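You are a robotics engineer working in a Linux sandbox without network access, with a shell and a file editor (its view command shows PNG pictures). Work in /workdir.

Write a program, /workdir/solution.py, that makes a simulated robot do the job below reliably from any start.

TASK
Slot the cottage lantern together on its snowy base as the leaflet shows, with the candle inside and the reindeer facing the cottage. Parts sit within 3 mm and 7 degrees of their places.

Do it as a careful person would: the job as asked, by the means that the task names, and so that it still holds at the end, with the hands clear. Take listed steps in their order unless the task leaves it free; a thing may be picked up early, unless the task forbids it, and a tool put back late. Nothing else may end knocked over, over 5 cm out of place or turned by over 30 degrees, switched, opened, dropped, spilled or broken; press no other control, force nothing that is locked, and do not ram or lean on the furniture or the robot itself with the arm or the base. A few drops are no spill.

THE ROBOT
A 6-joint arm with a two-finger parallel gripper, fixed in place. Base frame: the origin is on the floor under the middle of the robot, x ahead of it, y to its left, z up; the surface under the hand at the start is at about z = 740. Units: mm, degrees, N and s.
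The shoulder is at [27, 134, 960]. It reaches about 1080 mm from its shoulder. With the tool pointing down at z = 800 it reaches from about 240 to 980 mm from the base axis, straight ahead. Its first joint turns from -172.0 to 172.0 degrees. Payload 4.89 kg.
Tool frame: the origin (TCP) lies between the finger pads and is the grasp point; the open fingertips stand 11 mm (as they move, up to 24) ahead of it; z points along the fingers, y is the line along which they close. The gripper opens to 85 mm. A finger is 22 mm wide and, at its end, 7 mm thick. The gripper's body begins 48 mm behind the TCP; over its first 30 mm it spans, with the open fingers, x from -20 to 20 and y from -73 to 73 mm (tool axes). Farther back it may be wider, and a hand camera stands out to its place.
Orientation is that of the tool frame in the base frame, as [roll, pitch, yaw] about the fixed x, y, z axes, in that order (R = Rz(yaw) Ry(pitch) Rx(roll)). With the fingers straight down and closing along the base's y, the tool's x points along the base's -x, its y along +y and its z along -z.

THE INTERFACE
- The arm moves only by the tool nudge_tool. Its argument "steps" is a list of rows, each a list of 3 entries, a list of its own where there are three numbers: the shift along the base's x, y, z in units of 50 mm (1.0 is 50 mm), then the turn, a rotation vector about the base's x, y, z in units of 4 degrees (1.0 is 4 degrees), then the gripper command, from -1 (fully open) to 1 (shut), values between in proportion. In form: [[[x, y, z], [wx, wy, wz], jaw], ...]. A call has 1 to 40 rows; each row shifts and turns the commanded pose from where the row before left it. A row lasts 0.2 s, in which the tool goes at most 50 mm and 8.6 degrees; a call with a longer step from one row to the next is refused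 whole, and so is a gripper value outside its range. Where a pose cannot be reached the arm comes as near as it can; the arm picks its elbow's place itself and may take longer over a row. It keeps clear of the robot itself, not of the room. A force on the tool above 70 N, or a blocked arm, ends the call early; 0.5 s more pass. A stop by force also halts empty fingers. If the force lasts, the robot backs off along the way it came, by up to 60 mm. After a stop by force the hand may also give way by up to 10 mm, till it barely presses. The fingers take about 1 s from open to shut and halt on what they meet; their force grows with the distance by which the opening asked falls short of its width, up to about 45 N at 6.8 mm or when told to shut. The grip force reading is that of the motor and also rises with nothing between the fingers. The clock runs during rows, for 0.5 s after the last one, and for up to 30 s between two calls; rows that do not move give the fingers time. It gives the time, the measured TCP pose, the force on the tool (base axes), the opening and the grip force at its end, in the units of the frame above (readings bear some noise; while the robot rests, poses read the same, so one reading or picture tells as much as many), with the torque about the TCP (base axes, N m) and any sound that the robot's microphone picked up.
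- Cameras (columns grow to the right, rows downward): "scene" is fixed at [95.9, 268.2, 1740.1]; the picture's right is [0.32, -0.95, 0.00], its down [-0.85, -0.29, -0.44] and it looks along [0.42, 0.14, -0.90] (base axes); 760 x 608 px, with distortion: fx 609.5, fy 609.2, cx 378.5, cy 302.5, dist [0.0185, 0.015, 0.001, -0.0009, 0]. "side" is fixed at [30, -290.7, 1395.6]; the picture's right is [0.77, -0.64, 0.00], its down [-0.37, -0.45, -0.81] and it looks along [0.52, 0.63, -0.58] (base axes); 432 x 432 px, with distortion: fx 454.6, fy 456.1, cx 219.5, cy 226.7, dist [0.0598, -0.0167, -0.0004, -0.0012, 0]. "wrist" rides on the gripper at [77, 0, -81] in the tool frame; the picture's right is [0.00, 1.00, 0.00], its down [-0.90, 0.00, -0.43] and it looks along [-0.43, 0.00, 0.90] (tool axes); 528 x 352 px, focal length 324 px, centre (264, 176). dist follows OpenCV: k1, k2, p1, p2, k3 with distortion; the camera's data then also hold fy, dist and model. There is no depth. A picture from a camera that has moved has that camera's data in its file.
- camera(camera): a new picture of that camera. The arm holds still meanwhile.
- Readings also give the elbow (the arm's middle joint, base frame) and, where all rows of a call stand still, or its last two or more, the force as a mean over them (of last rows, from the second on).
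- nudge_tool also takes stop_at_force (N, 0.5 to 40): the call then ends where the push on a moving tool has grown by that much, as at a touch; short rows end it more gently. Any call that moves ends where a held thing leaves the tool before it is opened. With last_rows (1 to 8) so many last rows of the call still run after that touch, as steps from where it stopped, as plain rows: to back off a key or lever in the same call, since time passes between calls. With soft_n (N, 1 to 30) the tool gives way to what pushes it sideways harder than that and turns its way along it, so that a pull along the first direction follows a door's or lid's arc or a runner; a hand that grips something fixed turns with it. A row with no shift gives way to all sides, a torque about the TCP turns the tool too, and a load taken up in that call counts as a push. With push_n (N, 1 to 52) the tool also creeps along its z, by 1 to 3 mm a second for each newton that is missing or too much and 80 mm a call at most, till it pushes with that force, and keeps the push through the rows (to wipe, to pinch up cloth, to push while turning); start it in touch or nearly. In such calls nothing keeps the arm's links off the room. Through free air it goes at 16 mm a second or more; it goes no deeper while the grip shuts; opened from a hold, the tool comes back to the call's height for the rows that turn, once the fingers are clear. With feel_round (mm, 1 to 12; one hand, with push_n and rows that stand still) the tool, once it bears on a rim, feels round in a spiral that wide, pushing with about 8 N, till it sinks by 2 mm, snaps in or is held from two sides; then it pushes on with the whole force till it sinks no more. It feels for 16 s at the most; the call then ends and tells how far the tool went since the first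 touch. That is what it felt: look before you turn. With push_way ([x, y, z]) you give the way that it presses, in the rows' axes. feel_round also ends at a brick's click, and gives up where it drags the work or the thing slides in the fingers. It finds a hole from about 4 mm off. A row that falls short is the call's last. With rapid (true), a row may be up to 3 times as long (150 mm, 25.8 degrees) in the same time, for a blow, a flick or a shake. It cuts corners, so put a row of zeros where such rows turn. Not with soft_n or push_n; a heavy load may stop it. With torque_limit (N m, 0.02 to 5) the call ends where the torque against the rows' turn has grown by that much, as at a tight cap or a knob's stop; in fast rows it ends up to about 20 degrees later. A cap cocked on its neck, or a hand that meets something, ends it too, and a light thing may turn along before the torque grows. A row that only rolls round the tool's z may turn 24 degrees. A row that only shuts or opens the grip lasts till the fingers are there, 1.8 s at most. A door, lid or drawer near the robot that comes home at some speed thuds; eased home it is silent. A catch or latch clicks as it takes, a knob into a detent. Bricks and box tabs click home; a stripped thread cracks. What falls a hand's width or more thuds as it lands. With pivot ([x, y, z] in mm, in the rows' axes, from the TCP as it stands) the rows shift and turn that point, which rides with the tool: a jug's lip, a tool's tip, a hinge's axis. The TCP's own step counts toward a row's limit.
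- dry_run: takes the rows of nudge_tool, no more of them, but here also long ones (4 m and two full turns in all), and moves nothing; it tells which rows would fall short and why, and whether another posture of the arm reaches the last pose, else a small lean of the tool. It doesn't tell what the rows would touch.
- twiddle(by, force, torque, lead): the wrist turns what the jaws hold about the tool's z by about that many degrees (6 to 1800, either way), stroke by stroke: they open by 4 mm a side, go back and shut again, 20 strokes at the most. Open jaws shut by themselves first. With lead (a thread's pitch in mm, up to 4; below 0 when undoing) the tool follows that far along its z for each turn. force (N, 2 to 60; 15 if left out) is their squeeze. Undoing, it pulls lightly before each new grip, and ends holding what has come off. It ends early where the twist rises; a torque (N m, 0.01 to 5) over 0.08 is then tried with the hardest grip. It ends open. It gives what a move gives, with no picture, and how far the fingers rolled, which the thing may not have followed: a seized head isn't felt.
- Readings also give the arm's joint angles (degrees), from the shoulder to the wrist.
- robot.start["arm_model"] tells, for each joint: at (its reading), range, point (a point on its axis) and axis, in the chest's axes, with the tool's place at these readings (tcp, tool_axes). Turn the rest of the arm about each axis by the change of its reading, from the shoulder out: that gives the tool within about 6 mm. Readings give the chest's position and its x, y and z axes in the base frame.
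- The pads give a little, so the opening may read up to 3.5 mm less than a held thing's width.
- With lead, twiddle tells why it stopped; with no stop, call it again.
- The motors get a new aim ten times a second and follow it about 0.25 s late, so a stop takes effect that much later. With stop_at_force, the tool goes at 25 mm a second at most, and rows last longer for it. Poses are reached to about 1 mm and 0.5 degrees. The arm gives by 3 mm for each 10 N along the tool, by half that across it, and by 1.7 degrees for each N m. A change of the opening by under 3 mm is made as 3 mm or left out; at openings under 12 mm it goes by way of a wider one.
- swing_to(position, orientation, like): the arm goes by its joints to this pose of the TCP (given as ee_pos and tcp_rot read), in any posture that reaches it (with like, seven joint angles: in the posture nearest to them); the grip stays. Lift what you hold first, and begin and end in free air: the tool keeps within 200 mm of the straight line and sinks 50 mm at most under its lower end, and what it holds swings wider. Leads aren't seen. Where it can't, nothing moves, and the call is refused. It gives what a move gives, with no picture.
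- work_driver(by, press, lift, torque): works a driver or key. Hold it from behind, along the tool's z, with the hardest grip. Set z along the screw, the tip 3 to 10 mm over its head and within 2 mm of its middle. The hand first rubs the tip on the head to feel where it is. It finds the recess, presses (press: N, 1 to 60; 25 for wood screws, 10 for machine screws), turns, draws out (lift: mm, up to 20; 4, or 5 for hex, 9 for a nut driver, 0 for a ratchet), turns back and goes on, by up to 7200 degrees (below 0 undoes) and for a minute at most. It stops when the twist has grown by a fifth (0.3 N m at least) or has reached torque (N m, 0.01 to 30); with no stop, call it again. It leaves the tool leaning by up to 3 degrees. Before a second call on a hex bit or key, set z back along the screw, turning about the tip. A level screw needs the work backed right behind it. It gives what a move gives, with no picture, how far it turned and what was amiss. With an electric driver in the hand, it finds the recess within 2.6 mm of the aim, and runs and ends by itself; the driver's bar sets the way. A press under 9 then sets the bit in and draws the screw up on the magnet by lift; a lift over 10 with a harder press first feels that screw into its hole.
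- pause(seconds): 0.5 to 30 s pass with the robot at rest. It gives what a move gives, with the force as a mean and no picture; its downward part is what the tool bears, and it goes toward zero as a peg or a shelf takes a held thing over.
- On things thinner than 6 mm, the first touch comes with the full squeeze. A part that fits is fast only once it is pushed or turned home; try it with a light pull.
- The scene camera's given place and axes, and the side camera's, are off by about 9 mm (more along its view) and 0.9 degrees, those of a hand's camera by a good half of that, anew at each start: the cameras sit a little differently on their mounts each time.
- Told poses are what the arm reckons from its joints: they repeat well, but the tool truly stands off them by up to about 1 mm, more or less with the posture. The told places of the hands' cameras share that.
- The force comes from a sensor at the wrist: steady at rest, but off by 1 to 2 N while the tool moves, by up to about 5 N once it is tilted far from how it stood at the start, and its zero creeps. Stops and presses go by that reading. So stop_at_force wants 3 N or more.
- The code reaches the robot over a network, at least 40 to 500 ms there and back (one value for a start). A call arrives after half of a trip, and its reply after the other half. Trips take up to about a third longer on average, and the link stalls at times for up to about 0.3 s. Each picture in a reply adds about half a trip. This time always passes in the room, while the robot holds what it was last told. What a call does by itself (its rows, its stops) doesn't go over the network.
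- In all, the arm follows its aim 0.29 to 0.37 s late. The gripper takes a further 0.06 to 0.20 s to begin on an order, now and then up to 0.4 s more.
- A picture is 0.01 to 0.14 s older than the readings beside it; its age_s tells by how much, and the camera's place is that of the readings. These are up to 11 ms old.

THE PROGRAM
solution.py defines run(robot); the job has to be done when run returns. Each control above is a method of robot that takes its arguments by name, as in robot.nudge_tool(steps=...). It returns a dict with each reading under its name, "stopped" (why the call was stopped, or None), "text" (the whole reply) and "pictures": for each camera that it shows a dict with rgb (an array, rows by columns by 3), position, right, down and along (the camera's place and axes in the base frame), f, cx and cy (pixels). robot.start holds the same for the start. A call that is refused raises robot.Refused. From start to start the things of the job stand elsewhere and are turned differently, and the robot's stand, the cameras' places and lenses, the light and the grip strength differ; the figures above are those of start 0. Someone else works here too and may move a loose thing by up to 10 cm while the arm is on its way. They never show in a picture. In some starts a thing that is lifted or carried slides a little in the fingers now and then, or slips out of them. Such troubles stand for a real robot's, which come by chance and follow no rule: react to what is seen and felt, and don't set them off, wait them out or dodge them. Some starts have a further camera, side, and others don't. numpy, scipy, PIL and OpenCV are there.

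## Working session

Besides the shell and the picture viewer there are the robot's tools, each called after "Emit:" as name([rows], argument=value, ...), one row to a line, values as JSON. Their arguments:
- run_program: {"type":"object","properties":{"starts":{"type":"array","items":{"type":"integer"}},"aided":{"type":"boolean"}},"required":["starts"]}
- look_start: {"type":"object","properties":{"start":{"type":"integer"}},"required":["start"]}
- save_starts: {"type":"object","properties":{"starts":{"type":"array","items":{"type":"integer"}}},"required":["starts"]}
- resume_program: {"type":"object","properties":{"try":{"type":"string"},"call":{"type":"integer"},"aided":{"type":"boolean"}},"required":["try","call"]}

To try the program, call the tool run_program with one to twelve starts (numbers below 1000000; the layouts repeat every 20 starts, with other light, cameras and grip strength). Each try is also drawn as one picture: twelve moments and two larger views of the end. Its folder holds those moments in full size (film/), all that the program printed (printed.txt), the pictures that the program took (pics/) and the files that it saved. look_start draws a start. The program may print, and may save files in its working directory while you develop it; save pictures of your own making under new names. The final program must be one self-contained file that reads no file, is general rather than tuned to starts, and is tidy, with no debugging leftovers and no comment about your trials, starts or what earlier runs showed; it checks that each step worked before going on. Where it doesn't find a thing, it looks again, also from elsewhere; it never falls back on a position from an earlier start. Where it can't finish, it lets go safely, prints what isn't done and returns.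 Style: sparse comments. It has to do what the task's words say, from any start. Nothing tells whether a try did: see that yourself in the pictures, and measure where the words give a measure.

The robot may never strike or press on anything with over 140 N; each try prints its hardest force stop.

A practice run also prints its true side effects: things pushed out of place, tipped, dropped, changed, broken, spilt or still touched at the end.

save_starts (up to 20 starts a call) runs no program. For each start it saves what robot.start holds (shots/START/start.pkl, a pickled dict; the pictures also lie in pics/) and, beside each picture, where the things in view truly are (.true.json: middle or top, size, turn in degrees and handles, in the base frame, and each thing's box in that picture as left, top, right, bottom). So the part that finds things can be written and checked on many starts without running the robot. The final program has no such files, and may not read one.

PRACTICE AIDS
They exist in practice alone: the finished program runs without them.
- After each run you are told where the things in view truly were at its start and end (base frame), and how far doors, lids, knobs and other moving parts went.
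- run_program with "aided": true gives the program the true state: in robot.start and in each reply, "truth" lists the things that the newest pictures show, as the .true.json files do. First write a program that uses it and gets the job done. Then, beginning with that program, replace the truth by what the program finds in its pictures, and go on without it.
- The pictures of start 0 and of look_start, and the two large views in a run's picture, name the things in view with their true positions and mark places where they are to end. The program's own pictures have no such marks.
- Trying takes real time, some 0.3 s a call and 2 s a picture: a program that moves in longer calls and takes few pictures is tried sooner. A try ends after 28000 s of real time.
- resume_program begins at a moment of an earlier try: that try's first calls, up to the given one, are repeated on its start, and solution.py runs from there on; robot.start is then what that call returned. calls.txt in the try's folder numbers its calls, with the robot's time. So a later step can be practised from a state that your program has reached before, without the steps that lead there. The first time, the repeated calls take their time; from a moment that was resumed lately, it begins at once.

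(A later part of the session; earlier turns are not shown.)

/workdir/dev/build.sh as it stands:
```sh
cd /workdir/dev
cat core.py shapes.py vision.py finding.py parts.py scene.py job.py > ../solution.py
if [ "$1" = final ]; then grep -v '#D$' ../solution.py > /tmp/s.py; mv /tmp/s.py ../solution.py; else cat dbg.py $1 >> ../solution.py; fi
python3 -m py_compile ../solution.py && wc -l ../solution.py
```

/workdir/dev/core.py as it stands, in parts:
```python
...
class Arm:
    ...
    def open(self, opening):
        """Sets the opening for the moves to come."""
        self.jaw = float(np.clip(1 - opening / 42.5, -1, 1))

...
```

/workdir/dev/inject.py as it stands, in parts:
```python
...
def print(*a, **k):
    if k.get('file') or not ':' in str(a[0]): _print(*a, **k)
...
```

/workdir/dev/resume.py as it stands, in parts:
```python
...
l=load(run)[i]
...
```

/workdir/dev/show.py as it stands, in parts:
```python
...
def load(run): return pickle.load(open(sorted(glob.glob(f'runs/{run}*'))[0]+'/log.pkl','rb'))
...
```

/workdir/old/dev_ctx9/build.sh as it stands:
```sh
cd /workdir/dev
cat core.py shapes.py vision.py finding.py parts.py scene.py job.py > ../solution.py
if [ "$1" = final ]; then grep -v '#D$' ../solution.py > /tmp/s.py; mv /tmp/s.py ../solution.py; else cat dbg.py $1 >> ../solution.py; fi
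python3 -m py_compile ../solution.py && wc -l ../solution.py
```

```bash
cd /workdir; cp solution.py old/solution_final2.py; rm -rf old/dev_ctx10; cp -r dev old/dev_ctx10; ls runs/044_start116; cat runs/044_start116/printed.txt; ls runs/044_start116/pics | wc -l; sed -n 1,3p runs/044_start116/calls.txt | cut -c1-250; awk 'NR>95 && NR<230' runs/044_start116/calls.txt | cut -c1-170
```

```text
calls.txt
film
film.png
pics
printed.txt
solution.py
left wall: it slipped out of the fingers
Stopped: the left wall isn't in its place. Not in place: left wall, right wall, dormer roof, chimney roof, tabbed fir half, pointed fir half, reindeer, left fence, right fence.
250
1 2.1 s nudge_tool
2 2.5 s dry_run
3 7.2 s nudge_tool
96 256.5 s nudge_tool
97 258.0 s nudge_tool
98 259.9 s nudge_tool
99 260.3 s dry_run
100 263.8 s nudge_tool
101 265.1 s nudge_tool
102 265.4 s camera
103 266.2 s dry_run
104 269.1 s nudge_tool
105 269.4 s camera
106 270.3 s dry_run
107 276.4 s nudge_tool
108 277.7 s nudge_tool
109 278.0 s camera
110 282.8 s nudge_tool
111 284.4 s nudge_tool
112 287.4 s nudge_tool
113 287.7 s dry_run
114 293.4 s nudge_tool
115 293.7 s camera
116 295.8 s nudge_tool
117 303.1 s nudge_tool
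118 303.4 s camera
119 305.0 s nudge_tool
120 306.3 s nudge_tool
121 313.9 s nudge_tool
122 315.9 s nudge_tool
123 317.0 s nudge_tool
124 318.5 s nudge_tool
125 320.4 s nudge_tool
126 320.8 s dry_run
127 324.1 s nudge_tool
128 324.4 s camera
129 325.5 s dry_run
130 329.0 s nudge_tool
131 330.3 s nudge_tool
132 330.6 s camera
133 331.4 s dry_run
134 337.8 s nudge_tool
135 338.1 s camera
136 342.9 s nudge_tool
137 344.6 s nudge_tool
138 347.5 s nudge_tool
139 347.8 s dry_run
140 353.5 s nudge_tool
141 353.8 s camera
142 356.1 s nudge_tool
143 363.4 s nudge_tool
144 363.8 s camera
145 365.3 s nudge_tool
146 369.8 s nudge_tool
147 374.5 s nudge_tool
148 376.4 s nudge_tool
149 377.5 s nudge_tool
150 379.0 s nudge_tool
151 381.1 s nudge_tool
152 381.6 s dry_run
153 384.9 s nudge_tool
154 385.1 s camera
155 386.1 s dry_run
156 389.0 s nudge_tool
157 390.3 s nudge_tool
158 390.6 s camera
159 391.6 s dry_run
160 396.9 s nudge_tool
161 398.2 s nudge_tool
162 398.5 s camera
163 401.8 s nudge_tool
164 403.3 s nudge_tool
165 406.2 s nudge_tool
166 406.5 s dry_run
167 414.4 s nudge_tool
168 415.7 s nudge_tool
169 416.0 s camera
170 417.6 s nudge_tool
171 418.9 s nudge_tool
172 419.2 s dry_run
173 427.5 s nudge_tool
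174 428.9 s nudge_tool
175 429.1 s camera
176 429.6 s dry_run
177 433.3 s nudge_tool
178 434.6 s nudge_tool
179 434.9 s camera
180 435.4 s dry_run
181 439.1 s nudge_tool
182 439.4 s camera
183 458.5 s dry_run
184 462.4 s nudge_tool
185 463.7 s nudge_tool
186 464.0 s camera
187 464.8 s dry_run
188 467.9 s nudge_tool
189 469.2 s nudge_tool
190 469.5 s camera
191 483.9 s dry_run
192 487.4 s nudge_tool
193 488.7 s nudge_tool
194 492.6 s nudge_tool
195 496.9 s nudge_tool
196 499.2 s nudge_tool
197 499.6 s dry_run
198 502.7 s nudge_tool
199 503.0 s camera
200 503.8 s dry_run
201 506.9 s nudge_tool
202 507.2 s camera
203 508.5 s dry_run
204 511.0 s nudge_tool
205 511.3 s camera
206 511.8 s dry_run
207 515.5 s nudge_tool
208 515.8 s camera
209 516.2 s dry_run
210 519.9 s nudge_tool
211 521.2 s nudge_tool
212 521.5 s camera
213 538.8 s dry_run
214 542.5 s nudge_tool
215 542.8 s camera
216 543.6 s dry_run
217 546.5 s nudge_tool
218 547.8 s nudge_tool
219 548.1 s camera
220 561.0 s dry_run
221 564.9 s nudge_tool
222 568.8 s nudge_tool
223 573.0 s nudge_tool
224 575.3 s nudge_tool
225 575.8 s dry_run
226 578.9 s nudge_tool
227 579.2 s camera
228 579.9 s dry_run
229 583.0 s nudge_tool
```

View /workdir/runs/044_start116/film.png

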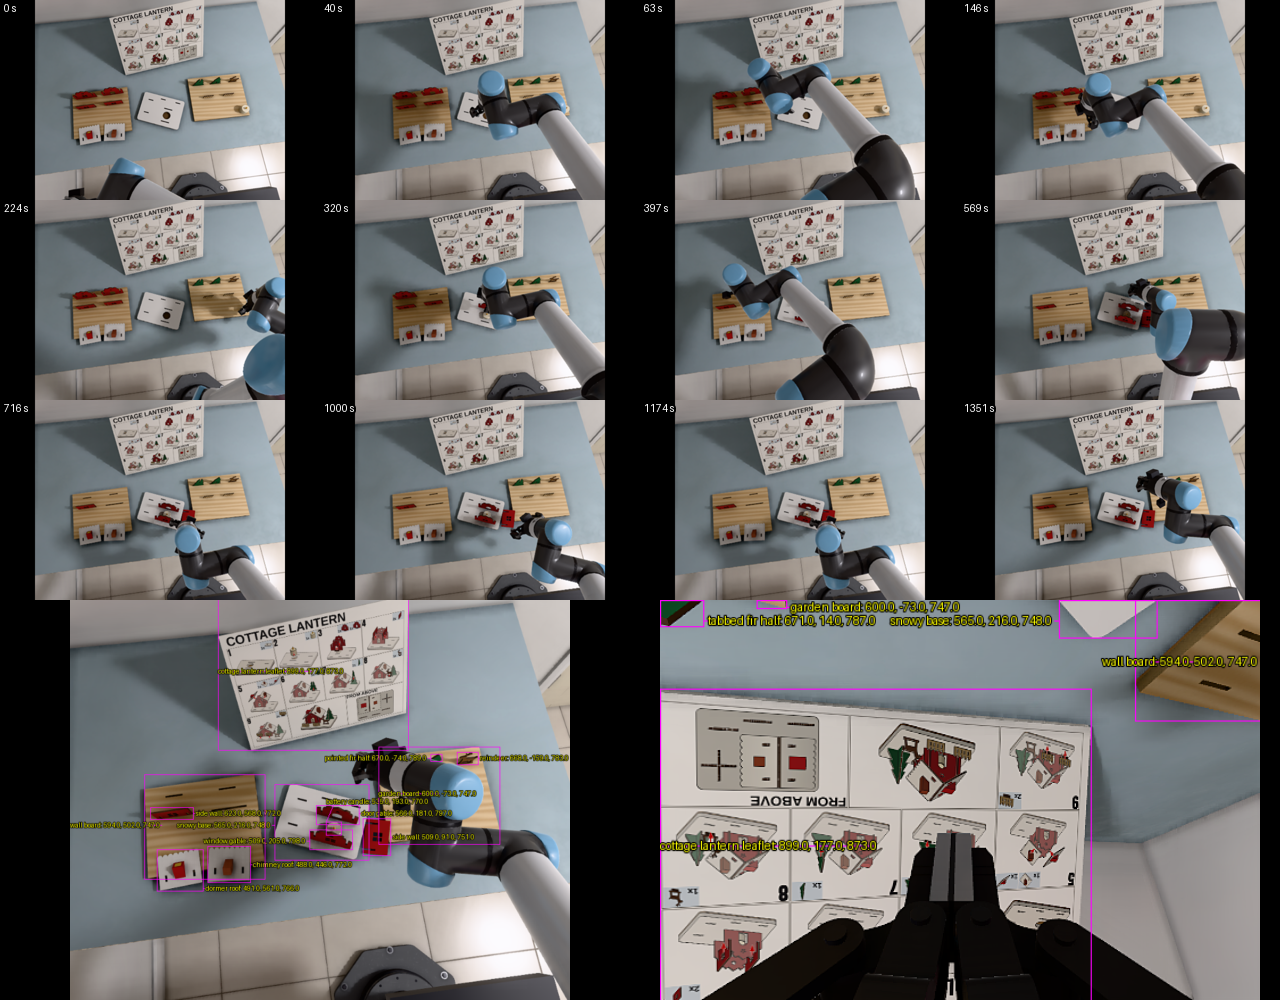

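```bash
cd /workdir; ls runs/044_start116/pics | grep -c png; ls runs/044_start116/pics | grep png | tr '\n' ' ' | cut -c1-2500; cat /tmp/sheet.py; sed -n 905,1180p solution.py
```

```text
125
000_scene.png 000_side.png 000_wrist.png 005_wrist.png 009_wrist.png 013_wrist.png 017_wrist.png 020_wrist.png 024_wrist.png 028_wrist.png 035_wrist.png 039_wrist.png 044_wrist.png 049_wrist.png 053_wrist.png 056_wrist.png 061_wrist.png 066_wrist.png 069_wrist.png 075_wrist.png 078_wrist.png 082_wrist.png 087_wrist.png 091_wrist.png 094_wrist.png 098_wrist.png 101_wrist.png 108_wrist.png 112_wrist.png 124_wrist.png 128_wrist.png 132_wrist.png 139_wrist.png 143_wrist.png 154_wrist.png 158_wrist.png 162_wrist.png 168_wrist.png 172_wrist.png 183_wrist.png 187_wrist.png 192_wrist.png 199_wrist.png 206_wrist.png 210_wrist.png 213_wrist.png 218_wrist.png 222_wrist.png 232_wrist.png 235_wrist.png 239_wrist.png 242_wrist.png 246_wrist.png 250_wrist.png 254_wrist.png 263_wrist.png 266_wrist.png 269_wrist.png 273_wrist.png 277_wrist.png 282_wrist.png 286_wrist.png 295_wrist.png 298_wrist.png 301_wrist.png 304_wrist.png 309_wrist.png 312_wrist.png 315_wrist.png 324_wrist.png 327_wrist.png 330_wrist.png 333_wrist.png 337_wrist.png 342_wrist.png 345_wrist.png 355_wrist.png 359_wrist.png 362_wrist.png 365_wrist.png 368_wrist.png 372_wrist.png 378_wrist.png 386_wrist.png 389_wrist.png 392_wrist.png 396_wrist.png 399_wrist.png 402_wrist.png 405_wrist.png 415_wrist.png 418_wrist.png 421_wrist.png 425_wrist.png 428_wrist.png 431_wrist.png 435_wrist.png 444_wrist.png 448_wrist.png 452_wrist.png 455_wrist.png 459_wrist.png 463_wrist.png 466_wrist.png 475_wrist.png 478_wrist.png 481_wrist.png 486_wrist.png 489_wrist.png 492_wrist.png 496_wrist.png 505_wrist.png 509_wrist.png 512_wrist.png 516_wrist.png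 519_wrist.png 523_wrist.png 527_wrist.png 535_wrist.png 538_wrist.png 541_wrist.png 544_wrist.png 548_wrist.png 553_wrist.png 557_wrist.png 
import sys,cv2,numpy as np
run=sys.argv[1]; idx=sys.argv[2].split(',')
ims=[]
for i in idx:
    im=cv2.imread(f'/workdir/runs/{run}/pics/{int(i):03d}_wrist.png')[::-1,::-1].copy()
    im=(255*(im/255)**0.7).astype(np.uint8)
    cv2.putText(im,i,(5,20),0,0.7,(0,255,255),2); ims.append(im)
c=int(sys.argv[3]) if len(sys.argv)>3 else 3
if c>3: ims=[cv2.resize(i,None,fx=3/c,fy=3/c,interpolation=cv2.INTER_AREA) for i in ims]
while len(ims)%c: ims.append(np.zeros_like(ims[0]))
cv2.imwrite('/workdir/v/a.jpg',np.vstack([np.hstack(ims[k:k+c]) for k in range(0,len(ims),c)]),[1,88])


class Part(Thing):
    """place: where it belongs on the base. depth: the length of its way in. snag: the lowest height at which it
    can be caught on that way. holds: the grips that it is put in with. spares: further ones to pick it up with.
    turns: those about z that leave it alike. rack: its board and its place there."""

    def __init__(self, name, shape, place, depth, snag, holds, spares=(), turns=(0, 180), rack=None):
        super().__init__(name, shape)
        self.place, self.depth, self.snag, self.rack = place, depth, snag, rack
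        self.holds, self.spares = holds, holds + list(spares) + (face_grips(shape) if rack else [])
        self.turns = [pose(R=rot(EZ * a)) for a in turns]
        self.is_roof = shape in (DORMER_ROOF, CHIMNEY_ROOF)
        self.placed = False

    def alike(self):
        """The poses that look like its own; for a lying candle, those with a level y."""
        if self.shape is not CANDLE or tilt_of(self.T) < 45:
            return [self.T @ S for S in self.turns]
        z = self.T[:3, 2]
        return [pose(self.T[:3, 3], np.array([np.cross(y, z), y, z]).T) for y in unit(np.cross([EZ, -EZ], z))]

    def is_near(self, T, S):
        return np.linalg.norm(apply(T - S, self.shape.middle)) < 35 and np.linalg.norm(rotvec(T @ inv(S))) < 50

    def righted(self):
        """Its pose without the lean that makes a plate bind in a slot."""
        if not self.rack or abs(self.T[2, 1]) > 0.14:
            return self.T
        P = apply(self.T, self.shape.points)
        foot, R = P[P[:, 2] < P[:, 2].min() + TAB].mean(0), rot(swing_of(unit(self.T[:3, 1] * [1, 1, 0]), self.T[:3, 1]))
        return pose(foot - R @ foot, R) @ self.T

    def attitudes(self):
        """The ways in which it can be left, the handiest first, and whether it needs a slot for that."""
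        upright, on_end, on_side = [np.eye(3)], [rot(EY * 90), rot(EY * -90)], [rot(EX * 90), rot(EX * -90)]
        if self.is_roof:
            aslant, on_back = [rot(28 * heading(a)) for a in range(0, 360, 90)], [rot(EY * 207)]
            return [(upright, False), (aslant, False), (on_side, True), (on_back, False)]
        if self.rack:
            return [(upright, True), (on_end, True), (on_side, False), (upright + on_end, False)]
        return [(upright, False), (on_end, False)]

    def slack(self):
        """How far (mm, degrees) a fit may move it."""
        if tilt_of(self.T) < 4 and not self.is_roof:
            return (5, 5, 0.5, 1, 0.5, 0.1 if self.shape is CANDLE else 5)
        return (5, 5, 5, 6, 6, 0.1 if self.shape is CANDLE else 6)


def on_base(x, y, yaw=0):
    return pose((x, y, 0), rot(EZ * yaw))


def on_gables(yaw):
    R = rot(EZ * yaw) @ rot(EY * PITCH)
    return pose(HOUSE + RIDGE * EZ + R @ (41, 0, 4), R)


def kit(walls, garden):
    """The parts in the leaflet's order."""
    slot = {name: on_base(x, y) for name, (x, y, _) in SLOTS.items()}
    left, right = (on_base(HOUSE[0] + x, HOUSE[1], 90) for x in (-38, 38))
    candle = grips(36, [(0, 28), (2, 31), (3, 34)], (0, 15, 30, 45, 50, 55, 60))
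    gable = TAB, 8.5, grips(4, [(0, 48), (0, 58), (0, 68)]), pinches([(56.4, 0, 78), (68.4, 0, 64), (40, 0, -7)])
    wall = 59, 25, grips(4, [(0, 35), (0, 42)]), both_ways([(58.6, x, 29.3) for x in (8, 22, -8, -24)])
    boughs = pinches([(46, 0, 28.8), (34, 0, 53.8), (56, 0, 3)])
    deer = pinches([(31, 0.9, 21), (40, 0, 2)]) + both_ways([(46.2, 0, 12.1)])
    fence = (TAB, 8.5, grips(47, [(0, 18), (0, 21)], (15, -15, 30, -30), 90),
             pinches([(47, 0, 20), (47, 0, 8)]) + both_ways([(40.3, 0, 9.2)]))
    sheet = sheet_grips()
    dormer = grips(24, [(1, 14), (1, 16), (1, 18)], (-20, -10, -30, 0, -40), flipped=30)
    chimney = grips(18, [(-12, 18), (-15, 22)], (-20, -10, -30, 0, -40), flipped=30)
    return [
        Part("candle", CANDLE, pose(HOUSE - 12 * EZ), 12, 8.5, candle, grips(36, [(0, 17)], (75, 90, 105)), range(0, 360, 30)),
        Part("door gable", DOOR_GABLE, slot["door"], *gable, rack=(walls, (65, 82, 0))),
        Part("window gable", WINDOW_GABLE, slot["window"], *gable, rack=(walls, (-65, 82, 0))),
        Part("left wall", WALL, left, *wall, rack=(walls, (65, 30, -12))),
        Part("right wall", WALL, right, *wall, rack=(walls, (-65, 30, -12))),
        Part("dormer roof", DORMER_ROOF, on_gables(180), 7, 4.5, dormer, sheet, turns=(0,)),
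        Part("chimney roof", CHIMNEY_ROOF, on_gables(0), 7, 4.5, chimney, sheet, turns=(0,)),
        Part("tabbed fir half", TABBED_FIR, slot["fir"], TAB, 8.5, grips(4, [(0, 30), (0, 46)]), boughs,
             rack=(garden, (-88, 70, 0))),
        Part("pointed fir half", POINTED_FIR, slot["fir"] @ on_base(0, 0, 90), 76, 30,
             grips(4, [(18, 30), (20, 40), (18, 54)], (0, 15, 30, 45)), boughs, rack=(garden, (0, 70, -12))),
        Part("reindeer", REINDEER, slot["deer"], TAB, 8.5, grips(4, [(-6, 22), (-3, 32)]), deer,
             (0,), (garden, (87.5, 70, 0))),
        Part("left fence", FENCE, slot["left"], *fence, rack=(garden, (-50, 0, 0))),
        Part("right fence", FENCE, slot["right"], *fence, rack=(garden, (50, 0, 0)))]


# ---------------------------------------------------------------- the table top

WORST = 70.0


def lean_cost(tool):
    return (tilt_of(tool) / 20) ** 2 if tool[2, 2] < -0.3 else np.inf


class Scene:
    """What stands where, and which poses of the hand are free."""

    def __init__(self, kin):
        self.kin, self.table, self.top, self.missed = kin, 740.0, None, []
        self.base, self.leaflet = Thing("base", BASE), Thing("leaflet", LEAFLET)
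        self.boards = [Thing("wall board", WALL_BOARD), Thing("garden board", GARDEN_BOARD)]
        self.parts = kit(*self.boards)
        self.things = [self.base, self.leaflet] + self.boards + self.parts

    def known(self, *skip):
        return [t for t in self.things if t not in skip and t.T is not None]

    def around(self, p, skip=None, reach=260):
        """The shapes and poses of the things near a point."""
        return [(t.shape, t.T) for t in self.known(skip) if np.linalg.norm(t.centre - p) < reach]

    def tallest(self, skip):
        tops = [apply(t.T, t.shape.points)[:, 2].max() for t in self.known(skip, self.leaflet)]
        return max(tops + [self.table + 105])

    def shift(self, host, T):
        for part in self.parts:
            if part.placed and host is self.base:
                part.T = T @ inv(host.T) @ part.T
        host.T = T

    def at_home(self, part, T):
        place = self.base.T @ part.place
        return np.linalg.norm((T - place)[:3, 3]) < 2.5 and part.shape.distance(place, apply(T, part.shape.points)).max() < 6

    def room(self, shape, T, *skip):
        """The gap between a shape and everything else, up to 30 mm."""
        P = apply(T, shape.points)
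        gap = min(30.0, P[:, 2].min() - self.table)
        for thing in self.known(*skip):
            near = P[np.linalg.norm(P - thing.centre, axis=1) < thing.shape.radius + 30]
            if len(near):
                own = thing.shape.distance(thing.T, near).min()
                if own < 25:
                    own = min(own, shape.distance(T, apply(thing.T, thing.shape.points)).min())
                gap = min(gap, own - (8 if thing is self.leaflet else 0))
        return gap

    def ease(self, tool, *skip):
        """How well the arm takes a pose, roughly in degrees; below 0 it can't."""
        q = self.kin.solve(tool)
        if q is None or any((np.abs(offset_of(inv(T) @ tool)) < (45, 45, 80, 10, 10, 20)).all() for T in self.missed):
            return -99.0
        joints = self.kin.forward(q)[1]
        ease = min(self.kin.margin(q), np.linalg.norm(joints[3:, :2], axis=1).min() / 14 - 12)
        if self.leaflet.T is not None:
            links = divided(joints[2:], 5)[:11]
            gaps = [t.shape.distance(t.T, links).min() - 15 * (t is self.leaflet) for t in self.known(*skip)]
            ease = min(ease, min(gaps + [links[:, 2].min() - self.table]) / 2 - 31)
            low, high = self.top.outline.min(0) + 60, self.top.outline.max(0) - 60
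            if (joints[4:, :2] > high).any() or (joints[4:, 1] < low[1]).any():
                ease = min(ease, 2)  # there may be walls beyond the table
        return ease

    def gap(self, part, T):
        """How far a part at this pose would float, or be sunk into something."""
        P = apply(T, part.shape.points)
        shared = max((t.shape.distance(t.T, P) < 1).mean() for t in self.known(part, self.base, *self.boards))
        return -30.0 if shared > 0.4 else self.room(part.shape, T, part, self.leaflet)

    def shows(self, part, eye):
        """How much of a part's edges can be told apart from this place."""
        P = apply(part.T, part.shape.shown(apply(inv(part.T), eye))[:, :3])
        rays = unit(P[unhidden(eye, P, self.around(part.centre, part))] - eye)
        return len(np.unique(np.round(rays * 80), axis=0))

    def strain(self, T, grip, part):
        """How awkward it is for the arm and the hand to come down on a part at this pose, or to leave it."""
        tool, gap = T @ grip.G, np.inf
        for i, (back, up) in enumerate(((0, 0), (0, 0), (12, 0), (30, 0), (55, 0), (55, 30), (55, 60))):
            hand = hand_shape(grip.opening if i else grip.width)
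            gap = min(gap, self.room(hand, shifted(tool, back * grip.way(tool) + up * EZ), part))
            if gap < (-0.5 if grip.pinch else 0.5):
                return np.inf
        ease = min(self.ease(shifted(tool, h * EZ), part) for h in (0, 70))
        return np.inf if ease < 0 else 0.6 * max(0, 4.5 - gap) ** 2 + 0.3 * max(0, 12 - ease)

    def easiest(self, poses, grip, part, bound=WORST):
        best = None
        for T in poses:
            cost = lean_cost(T @ grip.G)
            if cost < bound:
                cost += self.strain(T, grip, part)
                if cost < bound:
                    best, bound = T, cost - 0.1
        return best, bound + 0.1

    def plan(self, part, choice, places):
        """The best way, with one of the grips, from the part's pose to one of the places: (pose, grip, place)."""
        starts, best, bound = part.alike(), None, WORST
        least = [[min(lean_cost(T @ g.G) for T in poses) for poses in (starts, places)] for g in choice]
        for grip, (a, b) in sorted(zip(choice, least), key=lambda o: o[0].cost + sum(o[1])):
            if grip.cost + a + b < bound and part.shape.distance(inv(grip.G), hand_shape(grip.width + 2).points).min() > 0.3:
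                start, a = self.easiest(starts, grip, part, bound - grip.cost - b)
                if start is not None:
                    place, b = self.easiest(places, grip, part, bound - grip.cost - a)
                    if place is not None:
                        best, bound = (start, grip, place), grip.cost + a + b - 0.2
        return best

    def last_move(self, part):
        places = [self.base.T @ part.place @ S for S in part.turns]
        return self.plan(part, part.holds, places) or part.depth == TAB and self.plan(part, part.spares, places)

    def detour(self, part, rests):
        """A plan to a rest from which the part gets to its place, at once or by way of handier rests; slotted or not."""
        now = part.T
        for rank, (poses, slotted) in enumerate(rests):
            tried = now
            for _ in range(5):
                poses = [T for T in poses if not any(part.is_near(T @ S, tried) for S in part.turns)]
                plan = poses and self.plan(part, part.spares, poses)
                if not plan:
                    break
                part.T = tried = plan[2]
                onward = self.last_move(part) or self.detour(part, rests[:rank])
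                part.T = now
                if onward:
                    return plan, slotted

    def way_out(self, part, T, grip):
        """The first shift of a gripped part: upward, or aside where something overhangs it."""
        tool, hand = T @ grip.G, hand_shape(grip.width)

        def merit(d):
            route = [k * unit(d) for k in np.arange(7, np.linalg.norm(d), 3) if d[2] < 10]
            route += [d + h * EZ for h in range(0, 110, 15)]
            return min(min(3, self.room(part.shape, shifted(T, s), part), self.room(hand, shifted(tool, s), part))
                       for s in route) - 0.02 * np.linalg.norm(d)

        up, asides = 16 * lift_of(tool), [8 * EZ + d * heading(a) for d in (15, 40) for a in range(0, 360, 45)]
        return up if merit(up) > 1 else max([up] + asides, key=merit)

    def stroke(self, part, length):
        """A push with the shut fingers toward where a grip has room: the hand's first pose and the direction."""
        hand, P = hand_shape(0), apply(part.T, part.shape.points)
        handy = sorted(part.spares, key=lambda g: g.cost + lean_cost(part.T @ g.G))[:40:3]

        def merit(way):
            free, best = 0, -np.inf
            for far in length * np.array([0.25, 0.6, 1, 1.5, 2, 2.5, 3]):
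                T = shifted(part.T, far * way)
                free = min(free, self.room(part.shape, shifted(T, 4 * EZ), part))
                if far % length == 0:
                    gripping = max(self.room(hand_shape(g.opening), T @ g.G, part) for g in handy)
                    best = max(best, 4 * free + min(gripping, 2) + 0.2 * self.room(part.shape, shifted(T, 30 * EZ), part)
                               - 0.01 * far - 0.04 * max(120, abs(np.hypot(*T[:2, 3]) - 620)))
            return best

        leans = [np.zeros(3)] + [k * heading(a) for k in (20, 40) for a in range(0, 360, 60)]
        for way in sorted(map(heading, range(0, 360, 20)), key=merit, reverse=True)[:9]:
            axes = np.array([way, np.cross(EZ, way), EZ])
            route = [k * way for k in (0, length + 6, length / 2)] + [h * EZ + k * way for h in (30, 60) for k in (0, length)]
            Q = (P - part.centre) @ axes.T
            for aside, lean, yaw, depth in itertools.product((0, 14, -14, 28, -28), leans, range(0, 360, 90), (12, 7, 3.3)):
                band = Q[np.abs(Q[:, 1] - aside) < 5]
                if len(band):
                    R = rot(lean) @ rot(EZ * (bearing(way) + yaw)) @ DOWN
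                    H = hand.points @ (axes @ R).T
                    tip, end = (H[H[:, 2] < H[:, 2].min() + d] for d in (2, depth + 7))
                    rear = band[band[:, 0] < band[:, 0].min() + 3]
                    at = np.r_[rear[:, 0].min() - 6, aside, rear[:, 2].max() - depth]
                    tool = pose(part.centre + (at - [end[:, 0].max(), tip[:, 1].mean(), tip[:, 2].min()]) @ axes, R)
                    if (all(self.room(hand, shifted(tool, d), part) > 0.3 for d in route)
                            and min(hand.distance(shifted(tool, h * EZ), P).min() for h in (0, 20, 40)) > 2
                            and self.ease(tool) > 0):
                        return tool, way
        raise Trouble("neither a grip nor a push reaches it")

    def free_spots(self, part):
```

```bash
cd /workdir; python3 /tmp/sheet.py 044_start116 192,199,206,218,235,250,266,282,298,312,327,342,359,372,389,402,418,448,478,509 4
```

```text
(no output)
```

View /workdir/v/a.jpg

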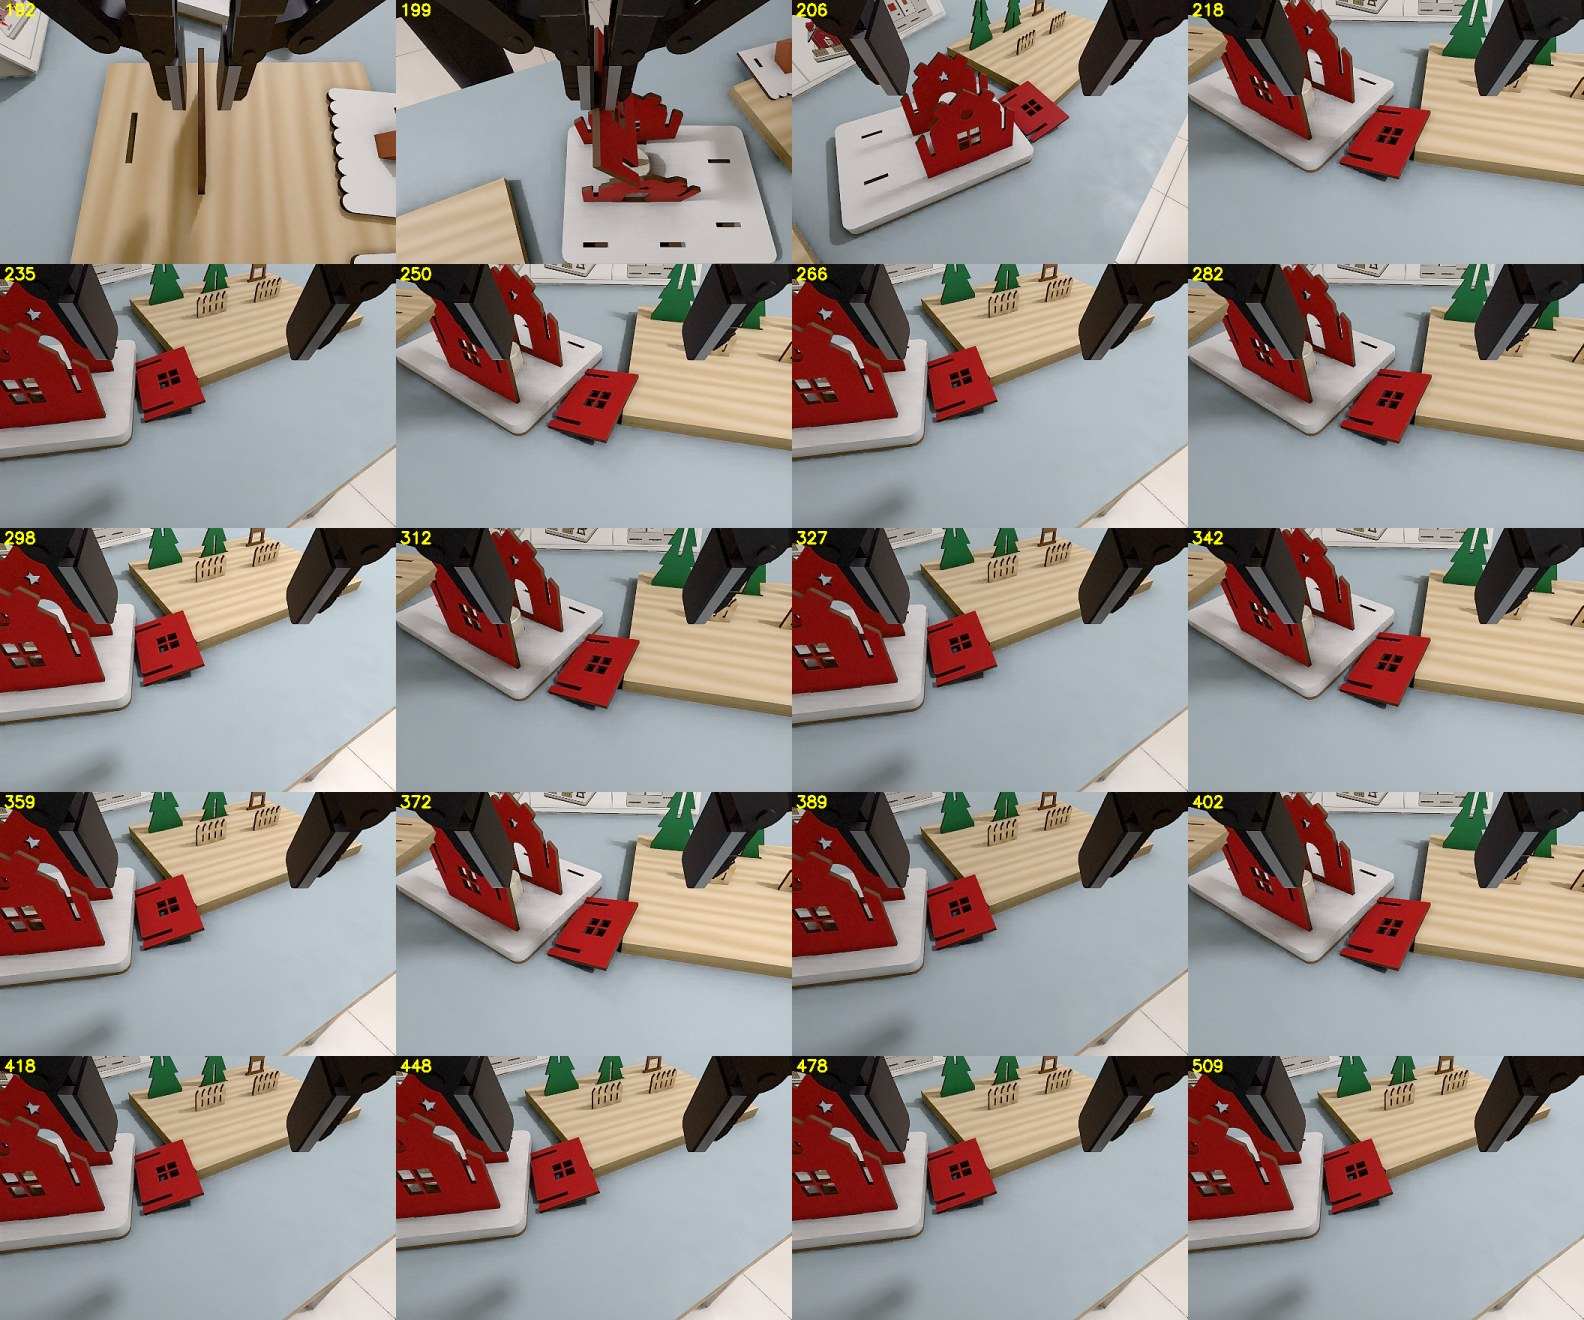

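```bash
cd /workdir; cat dev/dbg.py; grep -n '#D' dev/job.py | cut -c1-220; cat /tmp/sub.py; sed -n 845,905p solution.py
```

```text
import pickle, time, sys
np.set_printoptions(precision=1, suppress=True, linewidth=200)
LOG = []
CAM0 = pose([77,0,-81.3],np.array([[0,1,0],[-0.9022,0,-0.4314],[-0.4314,0,0.9022]]).T)
OUT = open('log.txt', 'w') if __name__ != '__main__' else None
def say(*a, **k): print(*a, flush=True, file=OUT, **k)
def record(job, reply, view):
    pic = dict(reply['pictures']['wrist']); f = sys._getframe(2); names = []
    while f and len(names) < 6: names.append(f.f_code.co_name); f = f.f_back
    tag = [n for n in names if not n.startswith(('watch', '<'))][0]
    LOG.append(dict(tag=tag, pic=pic, T=view.tool.copy(), lens=job.lens.copy(), armT=job.arm.T.copy(), width=job.arm.width, truth=reply.get('truth'), mount=job.mount.copy(), table=job.scene.table,
                    things={t.name: None if t.T is None else t.T.copy() for t in job.scene.things}, placed=[p.name for p in job.scene.parts if p.placed], held=job.held if job.load else None,
                    load=job.load.name if job.load else None, G=job.grip.G if job.load else None, clock=job.arm.reply['clock']))
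    say('#%d %.0fs' % (len(LOG) - 1, reply.get('clock') or job.arm.reply['clock']), end=' ')
def err(part):
    n = part.name; key = n.split()[-1] if 'roof' not in n and 'gable' not in n and 'fir' not in n else n
    tr = sorted([t for t in LOG[-1]['truth'] or [] if key in t['name']], key=lambda t: np.linalg.norm(t['centre'] - part.centre))
    return ('err', part.centre - tr[0]['centre'], tr[0]['tilt']) if tr else ''
def finish(job):
    pickle.dump(LOG, open('log.pkl', 'wb'))
    print('placed', sum(p.placed for p in job.scene.parts), 'clock', round(job.arm.reply['clock']))
31:        record(self, reply, view)  #D
53:            say("short", offset_of(goal)[:3], offset_of(inv(goal) @ self.arm.T), self.arm.q, self.arm.stopped)  #D
103:            say("base guess", offset_of(guess.T), round(guess.worth, 1))  #D
107:                say("  close", round(match.share, 2), match.count)  #D
119:            say("cal", np.round([100 * m.share for m in matches]))  #D
126:        say("mount", offset_of(self.mount), "base", offset_of(base.T))  #D
138:                say("  rack", board.name, offset_of(S)[[0, 1, 5]], [round(s, 2) for s in shares(S)])  #D
177:        say("  spot", spot, *["%s %.2f/%d" % (p.name, m.share, m.count) for m, p in zip(matches, parts)])  #D
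180:            say("  found", part.name, offset_of(part.T), round(tilt_of(part.T)), err(part))  #D
201:        say("  " + host.name, round(match.share, 2), match.count, offset_of(inv(host.T) @ match.T))  #D
218:            say("  sight", round(match.share, 2), match.count, offset_of(inv(part.T) @ match.T))  #D
248:        say("  alone", round(fit(part.shape, seen, [near], part.slack(), others).share, 2))  #D
252:        say("  near", offset_of(inv(start) @ part.T), "tilt", round(tilt_of(tool)), "grip", grip.width, grip.pinch, offset_of(grip.G)[:3])  #D
257:            say("  pinch", bool(arm.stopped), arm.force, (arm.T - tool)[:3, 3], (arm.aim - tool)[:3, 3])  #D
263:            say("  missed", down, arm.width, offset_of(inv(tool) @ arm.T))  #D
269:        say("  grip", arm.width, "force", arm.force, "err", offset_of(inv(tool) @ arm.T))  #D
274:        say("  out", offset_of(inv(arm.aim) @ free), (out - free)[:3, 3], arm.force)  #D
293:            say("  load", round(match.share, 2), match.count, offset_of(inv(view.tool) @ match.T))  #D
335:            e0 = offset_of(inv(host.T @ place) @ arm.T @ self.held)  #D
337:            say("  seat", aside, e0, "->", offset_of(inv(host.T @ place) @ arm.T @ self.held), "F", arm.force, bool(arm.stopped))  #D
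357:            say("  tabs", np.round(tabs, 2).tolist())  #D
364:            say("  seat", bias, offset_of(inv(seat) @ arm.T @ self.held), "F", arm.force, bool(arm.stopped))  #D
382:            say("  miss", round(seen.share, 2), seen.count, np.round(miss, 2).tolist(), roll)  #D
401:            say("  rest", len(poses), slotted, rest is not None and (offset_of(rest), round(tilt_of(rest @ inv(self.held)))))  #D
413:        say("  down", offset_of(inv(rest) @ arm.T @ self.held), arm.force, bool(arm.stopped))  #D
445:        say("  nudge", way, round(tilt_of(tool)), (arm.T - tool)[:3, 3], bool(arm.stopped))  #D
483:                say("TROUBLE", part.name, trouble)  #D
495:            say("  final", part.name, round(match.share, 2), match.count, offset_of(inv(scene.base.T @ part.place) @ match.T)[:3])  #D
513:            say("\n" + next(p for p in parts if not p.placed).name)  #D
537:    finally:  #D
538:        finish(builder)  #D
def sub(f,a,b):
    f='/workdir/dev/'+f
    s=open(f).read(); assert s.count(a)==1,(f,a,s.count(a)); open(f,'w').write(s.replace(a,b))
    def __init__(self, G, width, cost=0.0, pinch=False):
        self.G, self.width, self.cost, self.pinch = G, width, cost, pinch
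        self.opening = min(width + (7 if pinch else 12), 85)

    def way(self, tool):
        """The way along which the open hand comes and goes."""
        return -tool[:3, 2] if self.pinch else lift_of(tool)


def grips(width, spots, leans=(0, 15, -15, 30, -30, 45, -45), turn=0, flipped=0, cost=0):
    """Grips that close along the part's y (turn 90: its x), with a spot (x, z) 12 mm behind the fingertips."""
    found = []
    for rank, (x, z) in enumerate(spots):
        for lean in leans:
            R = rot(EY * lean) @ DOWN
            G = pose(R=rot(EZ * turn)) @ pose((x, 0, z) - (linkage(width)[1] - 12) * R[:, 2], R)
            found += [Grip(G, width, cost + rank / 2), Grip(G @ HALF_TURN, width, cost + rank / 2 + flipped)]
    return found


def face_grips(shape, frame=np.eye(4)):
    """Grips on a plate's faces from all round, where the pads find enough to hold."""
    shape, pad, found = shape.moved(inv(frame)), [(x, 0, z) for x in (-8, 0, 8) for z in (0, 7, 14, 21)], []
    for lean in range(0, 360, 15):
        out = rot(EY * lean) @ EZ
        for aside in (0, 18, -18, 34, -34):
            line = shape.middle + aside * np.cross(EY, out)
            near = shape.points[np.abs((shape.points - line) @ np.cross(EY, out)) < 11]
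            for inset in (32, 20, 8) if len(near) else ():
                spot = line + out * (((near - line) @ out).max() - inset)
                found += grips(4, [spot[::2]], [lean], cost=(32 - inset) / 6 + abs(aside) / 6)
    return [Grip(frame @ g.G, 4, g.cost) for g in found if (shape.distance(inv(g.G), pad) < 0).sum() > 3]


def pinches(spans, up=EZ, frame=np.eye(4)):
    """Grips across a lying plate, at each (width, x, z); most lean toward its side that is to be up."""
    found = []
    for rank, (width, x, z) in enumerate(spans):
        for face, slant, depth in itertools.product((EY, -EY), (60, 40, 30, 0, -25, -50), (1.2, 5)):
            c, s = heading(slant)[:2]
            across, along = c * up - s * face, -c * face - s * up
            corner = np.array([x, 0, z]) - depth * face + (slant and (depth + 1) / np.tan(np.radians(2 * slant))) * up
            G = frame @ pose(corner - 11 * np.sign(slant) * across - linkage(width)[1] * along,
                             np.array([across, np.cross(along, across), along]).T)
            found += [Grip(G @ S, width, 2 * rank + abs(slant) / 8 + 5 - depth, True) for S in (np.eye(4), HALF_TURN)]
    return found


def both_ways(spans):
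    """Pinches from a plate's top to its foot, leaning to either end."""
    return [g for side in (1, -1) for g in pinches([(width, side * x, z) for width, x, z in spans], side * EX)]


def sheet_grips():
    """Grips on a roof's sheet. On its back it lies aslant, so the pinches from that side are skewed."""
    found = face_grips(DORMER_ROOF, pose(-2 * EZ, rot(EX * 90)))
    for side, (skew, width) in itertools.product((90, -90), ((0, 80), (22, 75.7), (-22, 75.7))):
        frame = pose(-2 * EZ, rot(EY * skew)) @ pose(40 * abs(heading(skew)[1]) * EZ, rot(EX * side))
        found += [g for g in pinches([(width, 0, 6), (width, 0, 30)], EZ, frame) if not skew or g.G[2, 2] > 0]
    return found
```

```bash
cd /workdir; bash dev/build.sh; cat dev/lg.sh; ls dev; grep -n "record\|reply" dev/core.py
```

```text
1777 ../solution.py
# lg.sh RUN 'part regex'
awk -v p="$2" '/^[a-z]+( [a-z]+)*$/{on=($0 ~ p)} on' runs/$1*/log.txt | grep -v '  rack\|base guess\|  close\|  base \| board [0-9]\|  alone\|  load' | sed -E 's/(#[0-9]+) [0-9]+s/\1/g; s/array//g; s/  +/ /g' | cut -c1-${3:-170}
an1.py
an2.py
an3.py
an4.py
an5.py
bt.py
build.sh
c1.py
c2.py
chain.py
core.py
cover.py
dbg.py
direct.py
e1.py
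e2.py
e3.py
e4.py
e5.py
e6.py
env.py
f0.py
f1.py
f2.py
f3.py
f4.py
finding.py
grid.py
inject.py
job.py
knock.py
lg.sh
lib0.py
meas.py
mount0.pkl
parts.py
r1.py
r2.py
resume.py
roofs0.pkl
s1.py
scene.py
seats.sh
shapes.py
show.py
slides.py
sum.sh
t1.py
t2.py
t3.py
t4.py
t5.py
t6.py
t7.py
t8.py
t9.py
truthful.py
vision.py
x1.py
x2.py
x3.py
x4.py
x5.py
157:    def read(self, reply):
158:        self.reply = reply  #D
159:        R = Rotation.from_euler("xyz", reply["tcp_rot"], degrees=True).as_matrix()
160:        self.T = pose(reply["ee_pos"], R)
161:        self.q = np.array(reply["joint angles"], float)[self.kin.joints]
162:        self.force = np.array(reply["force"], float)  #D
163:        self.width = float(reply["width"])
164:        self.stopped = reply["stopped"]
```

Emit:
run_program(starts=[116], aided=true)

```text
start 116: the program ran to its end; ended at 1106 s after 479 calls; force stops 0; side effects: none; picture: runs/045_start116/film.png
truly, at the start (base frame, mm): snowy base middle [565.0, 216.0, 748.0], turned 67.0 degrees; battery candle middle [515.0, -179.0, 781.0], turned -67.0 degrees; door gable middle [677.0, 439.0, 796.0], turned -89.0 degrees; window gable middle [674.0, 569.0, 796.0], turned -89.0 degrees; side wall middle [622.0, 568.0, 772.0], turned -89.0 degrees; side wall middle [625.0, 438.0, 772.0], turned -89.0 degrees; dormer roof middle [491.0, 561.0, 766.0], turned -176.0 degrees; chimney roof middle [488.0, 446.0, 772.0], turned -5.0 degrees; tabbed fir half middle [671.0, 14.0, 787.0], turned -91.0 degrees; pointed fir half middle [670.0, -74.0, 789.0], turned -91.0 degrees; reindeer middle [668.0, -159.0, 783.0], turned -91.0 degrees; picket fence middle [600.0, -23.0, 764.0], turned -91.0 degrees; picket fence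 middle [599.0, -123.0, 764.0], turned -91.0 degrees; wall board middle [594.0, 502.0, 747.0], turned -89.0 degrees
truly, at the end (base frame, mm): snowy base middle [565.0, 216.0, 748.0], turned 67.0 degrees; battery candle middle [536.0, 193.0, 770.0], turned 170.0 degrees; door gable middle [566.0, 181.0, 797.0], turned 68.0 degrees; window gable middle [507.0, 205.0, 797.0], turned 67.0 degrees; side wall middle [551.0, 228.0, 785.0], turned 158.0 degrees; side wall middle [521.0, 158.0, 785.0], turned 158.0 degrees; dormer roof middle [522.0, 157.0, 832.0], turned 68.0 degrees; chimney roof middle [552.0, 233.0, 837.0], turned 68.0 degrees; tabbed fir half middle [565.0, 289.0, 788.0], turned 67.0 degrees; pointed fir half middle [565.0, 289.0, 802.0], turned 157.0 degrees; reindeer middle [623.0, 256.0, 784.0], turned 67.0 degrees; picket fence middle [590.0, 130.0, 765.0], turned -113.0 degrees; picket fence middle [619.0, 198.0, 765.0], turned -113.0 degrees; garden board middle [600.0, -73.0, 747.0], turned -91.0 degrees; cottage lantern leaflet middle [899.0, 177.0, 873.0], turned -82.0 degrees; wall board middle [594.0, 502.0, 747.0], turned -89.0 degrees
right fence: it slipped out of the fingers
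placed 12 clock 1103
```

```bash
cd /workdir; cat dev/resume.py; cat dev/env.py; cat dev/knock.py; sed -n 420,470p dev/job.py
```

```text
# resume.py RUN PIC 'part,part' [extra code]  -> dev/x5.py ; prints the call number
exec(open('/workdir/dev/show.py').read())
run,i,names=sys.argv[1],int(sys.argv[2]),sys.argv[3].split(',')
l=load(run)[i]
calls=[x.split() for x in open(glob.glob(f'runs/{run}*')[0]+'/calls.txt') if 'camera' in x]
print('call',calls[i])
st=dict(things={k:None if v is None else v.tolist() for k,v in l['things'].items()},placed=l['placed'],mount=l['mount'].tolist(),lens=l['lens'].tolist(),table=float(l['table']))
open('dev/x5.py','w').write(f'''
ST = {st!r}
_init = Scout.__init__
def init(self, robot):
    if 'arm_model' not in robot.start: robot.start.update(MODEL)
    _init(self, robot)
MODEL = { {k:np.array(v).tolist() if k!='arm_model' else {a:np.array(b).tolist() for a,b in v.items()} for k,v in pickle.load(open(f"shots/{int(run.split('start')[1])%20}/start.pkl",'rb')).items() if k in ('arm_model','chest position','chest axes')} !r}
Scout.__init__ = init
def build(self):
    sc = self.scene; self.mount[:] = ST['mount']; self.lens = np.array(ST['lens']); self.pictures = 50; sc.table = ST['table']; self.calibrated = True
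    for t in sc.things: t.T = None if ST['things'][t.name] is None else np.array(ST['things'][t.name])
    for p in sc.parts: p.placed = p.name in ST['placed']
    sc.top = type('t', (), dict(outline=np.array([[290, -420], [1080, 860]])))
    sc.top = Table(self.survey(), sc.table)
    for p in sc.parts:
        if p.name in {names!r}: say('\\n' + p.name); self.install(p)
Builder.build = build
'''+(sys.argv[4] if len(sys.argv)>4 else '')+'\n')
import os,sys,glob,time,json
sys.path.insert(0,'/workdir/dev')
from grid import grid
for _f in ['core','shapes','vision','finding','parts','scene','job','dbg']:
    if os.path.exists(f'/workdir/dev/{_f}.py'): exec(compile(open(f'/workdir/dev/{_f}.py').read(),_f+'.py','exec'))
def draw(view,items,others=(),scale=2,crop=None,colors=None,gamma=0.7):
    im=cv2.resize((255*(view.rgb/255)**gamma).astype(np.uint8),None,fx=scale,fy=scale,interpolation=cv2.INTER_CUBIC); allp=[]
    for k,(sh,T) in enumerate(items):
        P,n=view.edges(sh,T,list(others)+[it for it in items if it[1] is not T])
        if not len(P): continue
        uv=view.project(apply(T,P)); q,ok=view.nearest_edge(uv,n,1.5); good=ok&(np.linalg.norm(q-uv,axis=1)<0.9); allp.append(uv)
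        for p,g in zip((uv+.5)*scale-.5,good): cv2.circle(im,(int(round(p[0])),int(round(p[1]))),1 if scale>2 else 0 if scale<2 else 1,(0,255,0) if g else (0,80,255),-1)
    if crop and allp:
        c=((np.vstack(allp).min(0)+np.vstack(allp).max(0))/2*scale).astype(int); w,h=crop
        x=int(np.clip(c[0]-w//2,0,im.shape[1]-w)); y=int(np.clip(c[1]-h//2,0,im.shape[0]-h)); im=im[y:y+h,x:x+w]
    return np.ascontiguousarray(im[::-1,::-1])

_install = Builder.install
DONE = set()
def install(self, part):
    if part.name == 'tabbed fir half' and not DONE:
        DONE.add(1)
        roof = self.scene.parts[6]; views = self.sight(roof)
        start, grip, place = self.scene.last_move(roof)
        home = roof.T.copy()
        self.pick(roof, start, grip, views)
        self.arm.reach(self.aim_at(self.scene.base.T @ pose((26, 0, -6)) @ roof.place), step=10)
        self.release(); roof.T = home
        say('KNOCKED')
    _install(self, part)
Builder.install = install
        plan = scene.last_move(part)
        if plan:
            start, grip, place = plan
            place = inv(base.T) @ place
            self.pick(part, start, grip, views)
            if not self.put(part, base, place):
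                raise Trouble("it didn't go in")
            return
        detour = scene.detour(part, list(scene.rests(part)))
        if not detour:
            return self.nudge(part)
        (start, grip, rest), slotted = detour
        self.pick(part, start, grip, views)
        self.set_down(([rest], slotted))
        if not part.is_near(part.T, rest):
            grip.cost += 10

    def nudge(self, part, length=45):
        """Pushes a part out of a corner."""
        arm = self.arm
        tool, way = self.scene.stroke(part, length)
        arm.open(0)
        self.go(shifted(tool, 60 * EZ))
        if arm.move(tool, step=4, stop_at_force=5) or (arm.T - tool)[2, 3] < 2:
            arm.move(shifted(arm.aim, (length + 6) * way), step=3, stop_at_force=6)
        say("  nudge", way, round(tilt_of(tool)), (arm.T - tool)[:3, 3], bool(arm.stopped))  #D
        part.T = shifted(part.T, way * (way @ (arm.T - tool)[:3, 3] - 6))
        arm.move(shifted(arm.aim, -4 * way), shifted(arm.aim, 60 * EZ - 4 * way), step=10)

    def recover(self, part):
        """After a step that failed: frees the hand and renews what may have changed."""
        arm = self.arm
        if self.load and arm.least:
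            self.set_down()
            self.take_stock()
        elif self.load:
            part.T, self.load = arm.T @ self.held, None
            arm.move(self.raised(arm.aim))
            self.search(part)

    def install(self, part):
        """Gets the part into its place, unless an earlier one turns out to need that first."""
        trouble, troubles = None, 0
        for attempt in range(3 * PATIENCE):
            try:
                if self.load:
                    self.recover(part)
                elif trouble and troubles % 3 == 0:
                    self.take_stock()
                trouble = None
                views = part.T is not None and self.sight(part)
```

```bash
cd /workdir; python3 - <<'E'
import pickle
L=pickle.load(open('runs/045_start116/log.pkl','rb'))
print([(i,l['tag'],l['load'],len(l['placed'])) for i,l in enumerate(L) if len(l['placed'])==3])
E
I=$(python3 -c "
import pickle
L=pickle.load(open('runs/045_start116/log.pkl','rb'))
print([i for i,l in enumerate(L) if len(l['placed'])==3][0])")
python3 dev/resume.py 045_start116 $I 'left wall' "ST['things']['left wall'] = pose((520, 110, 760)).tolist(); PATIENCE = 2"; bash dev/build.sh x5.py
```

```text
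[(37, 'sight', None, 3), (38, 'pick', None, 3), (39, 'check_on', 'left wall', 3), (40, 'check_on', 'left wall', 3), (41, 'sight', None, 3)]
call ['163', '401.2', 's', 'camera']
1795 ../solution.py
```

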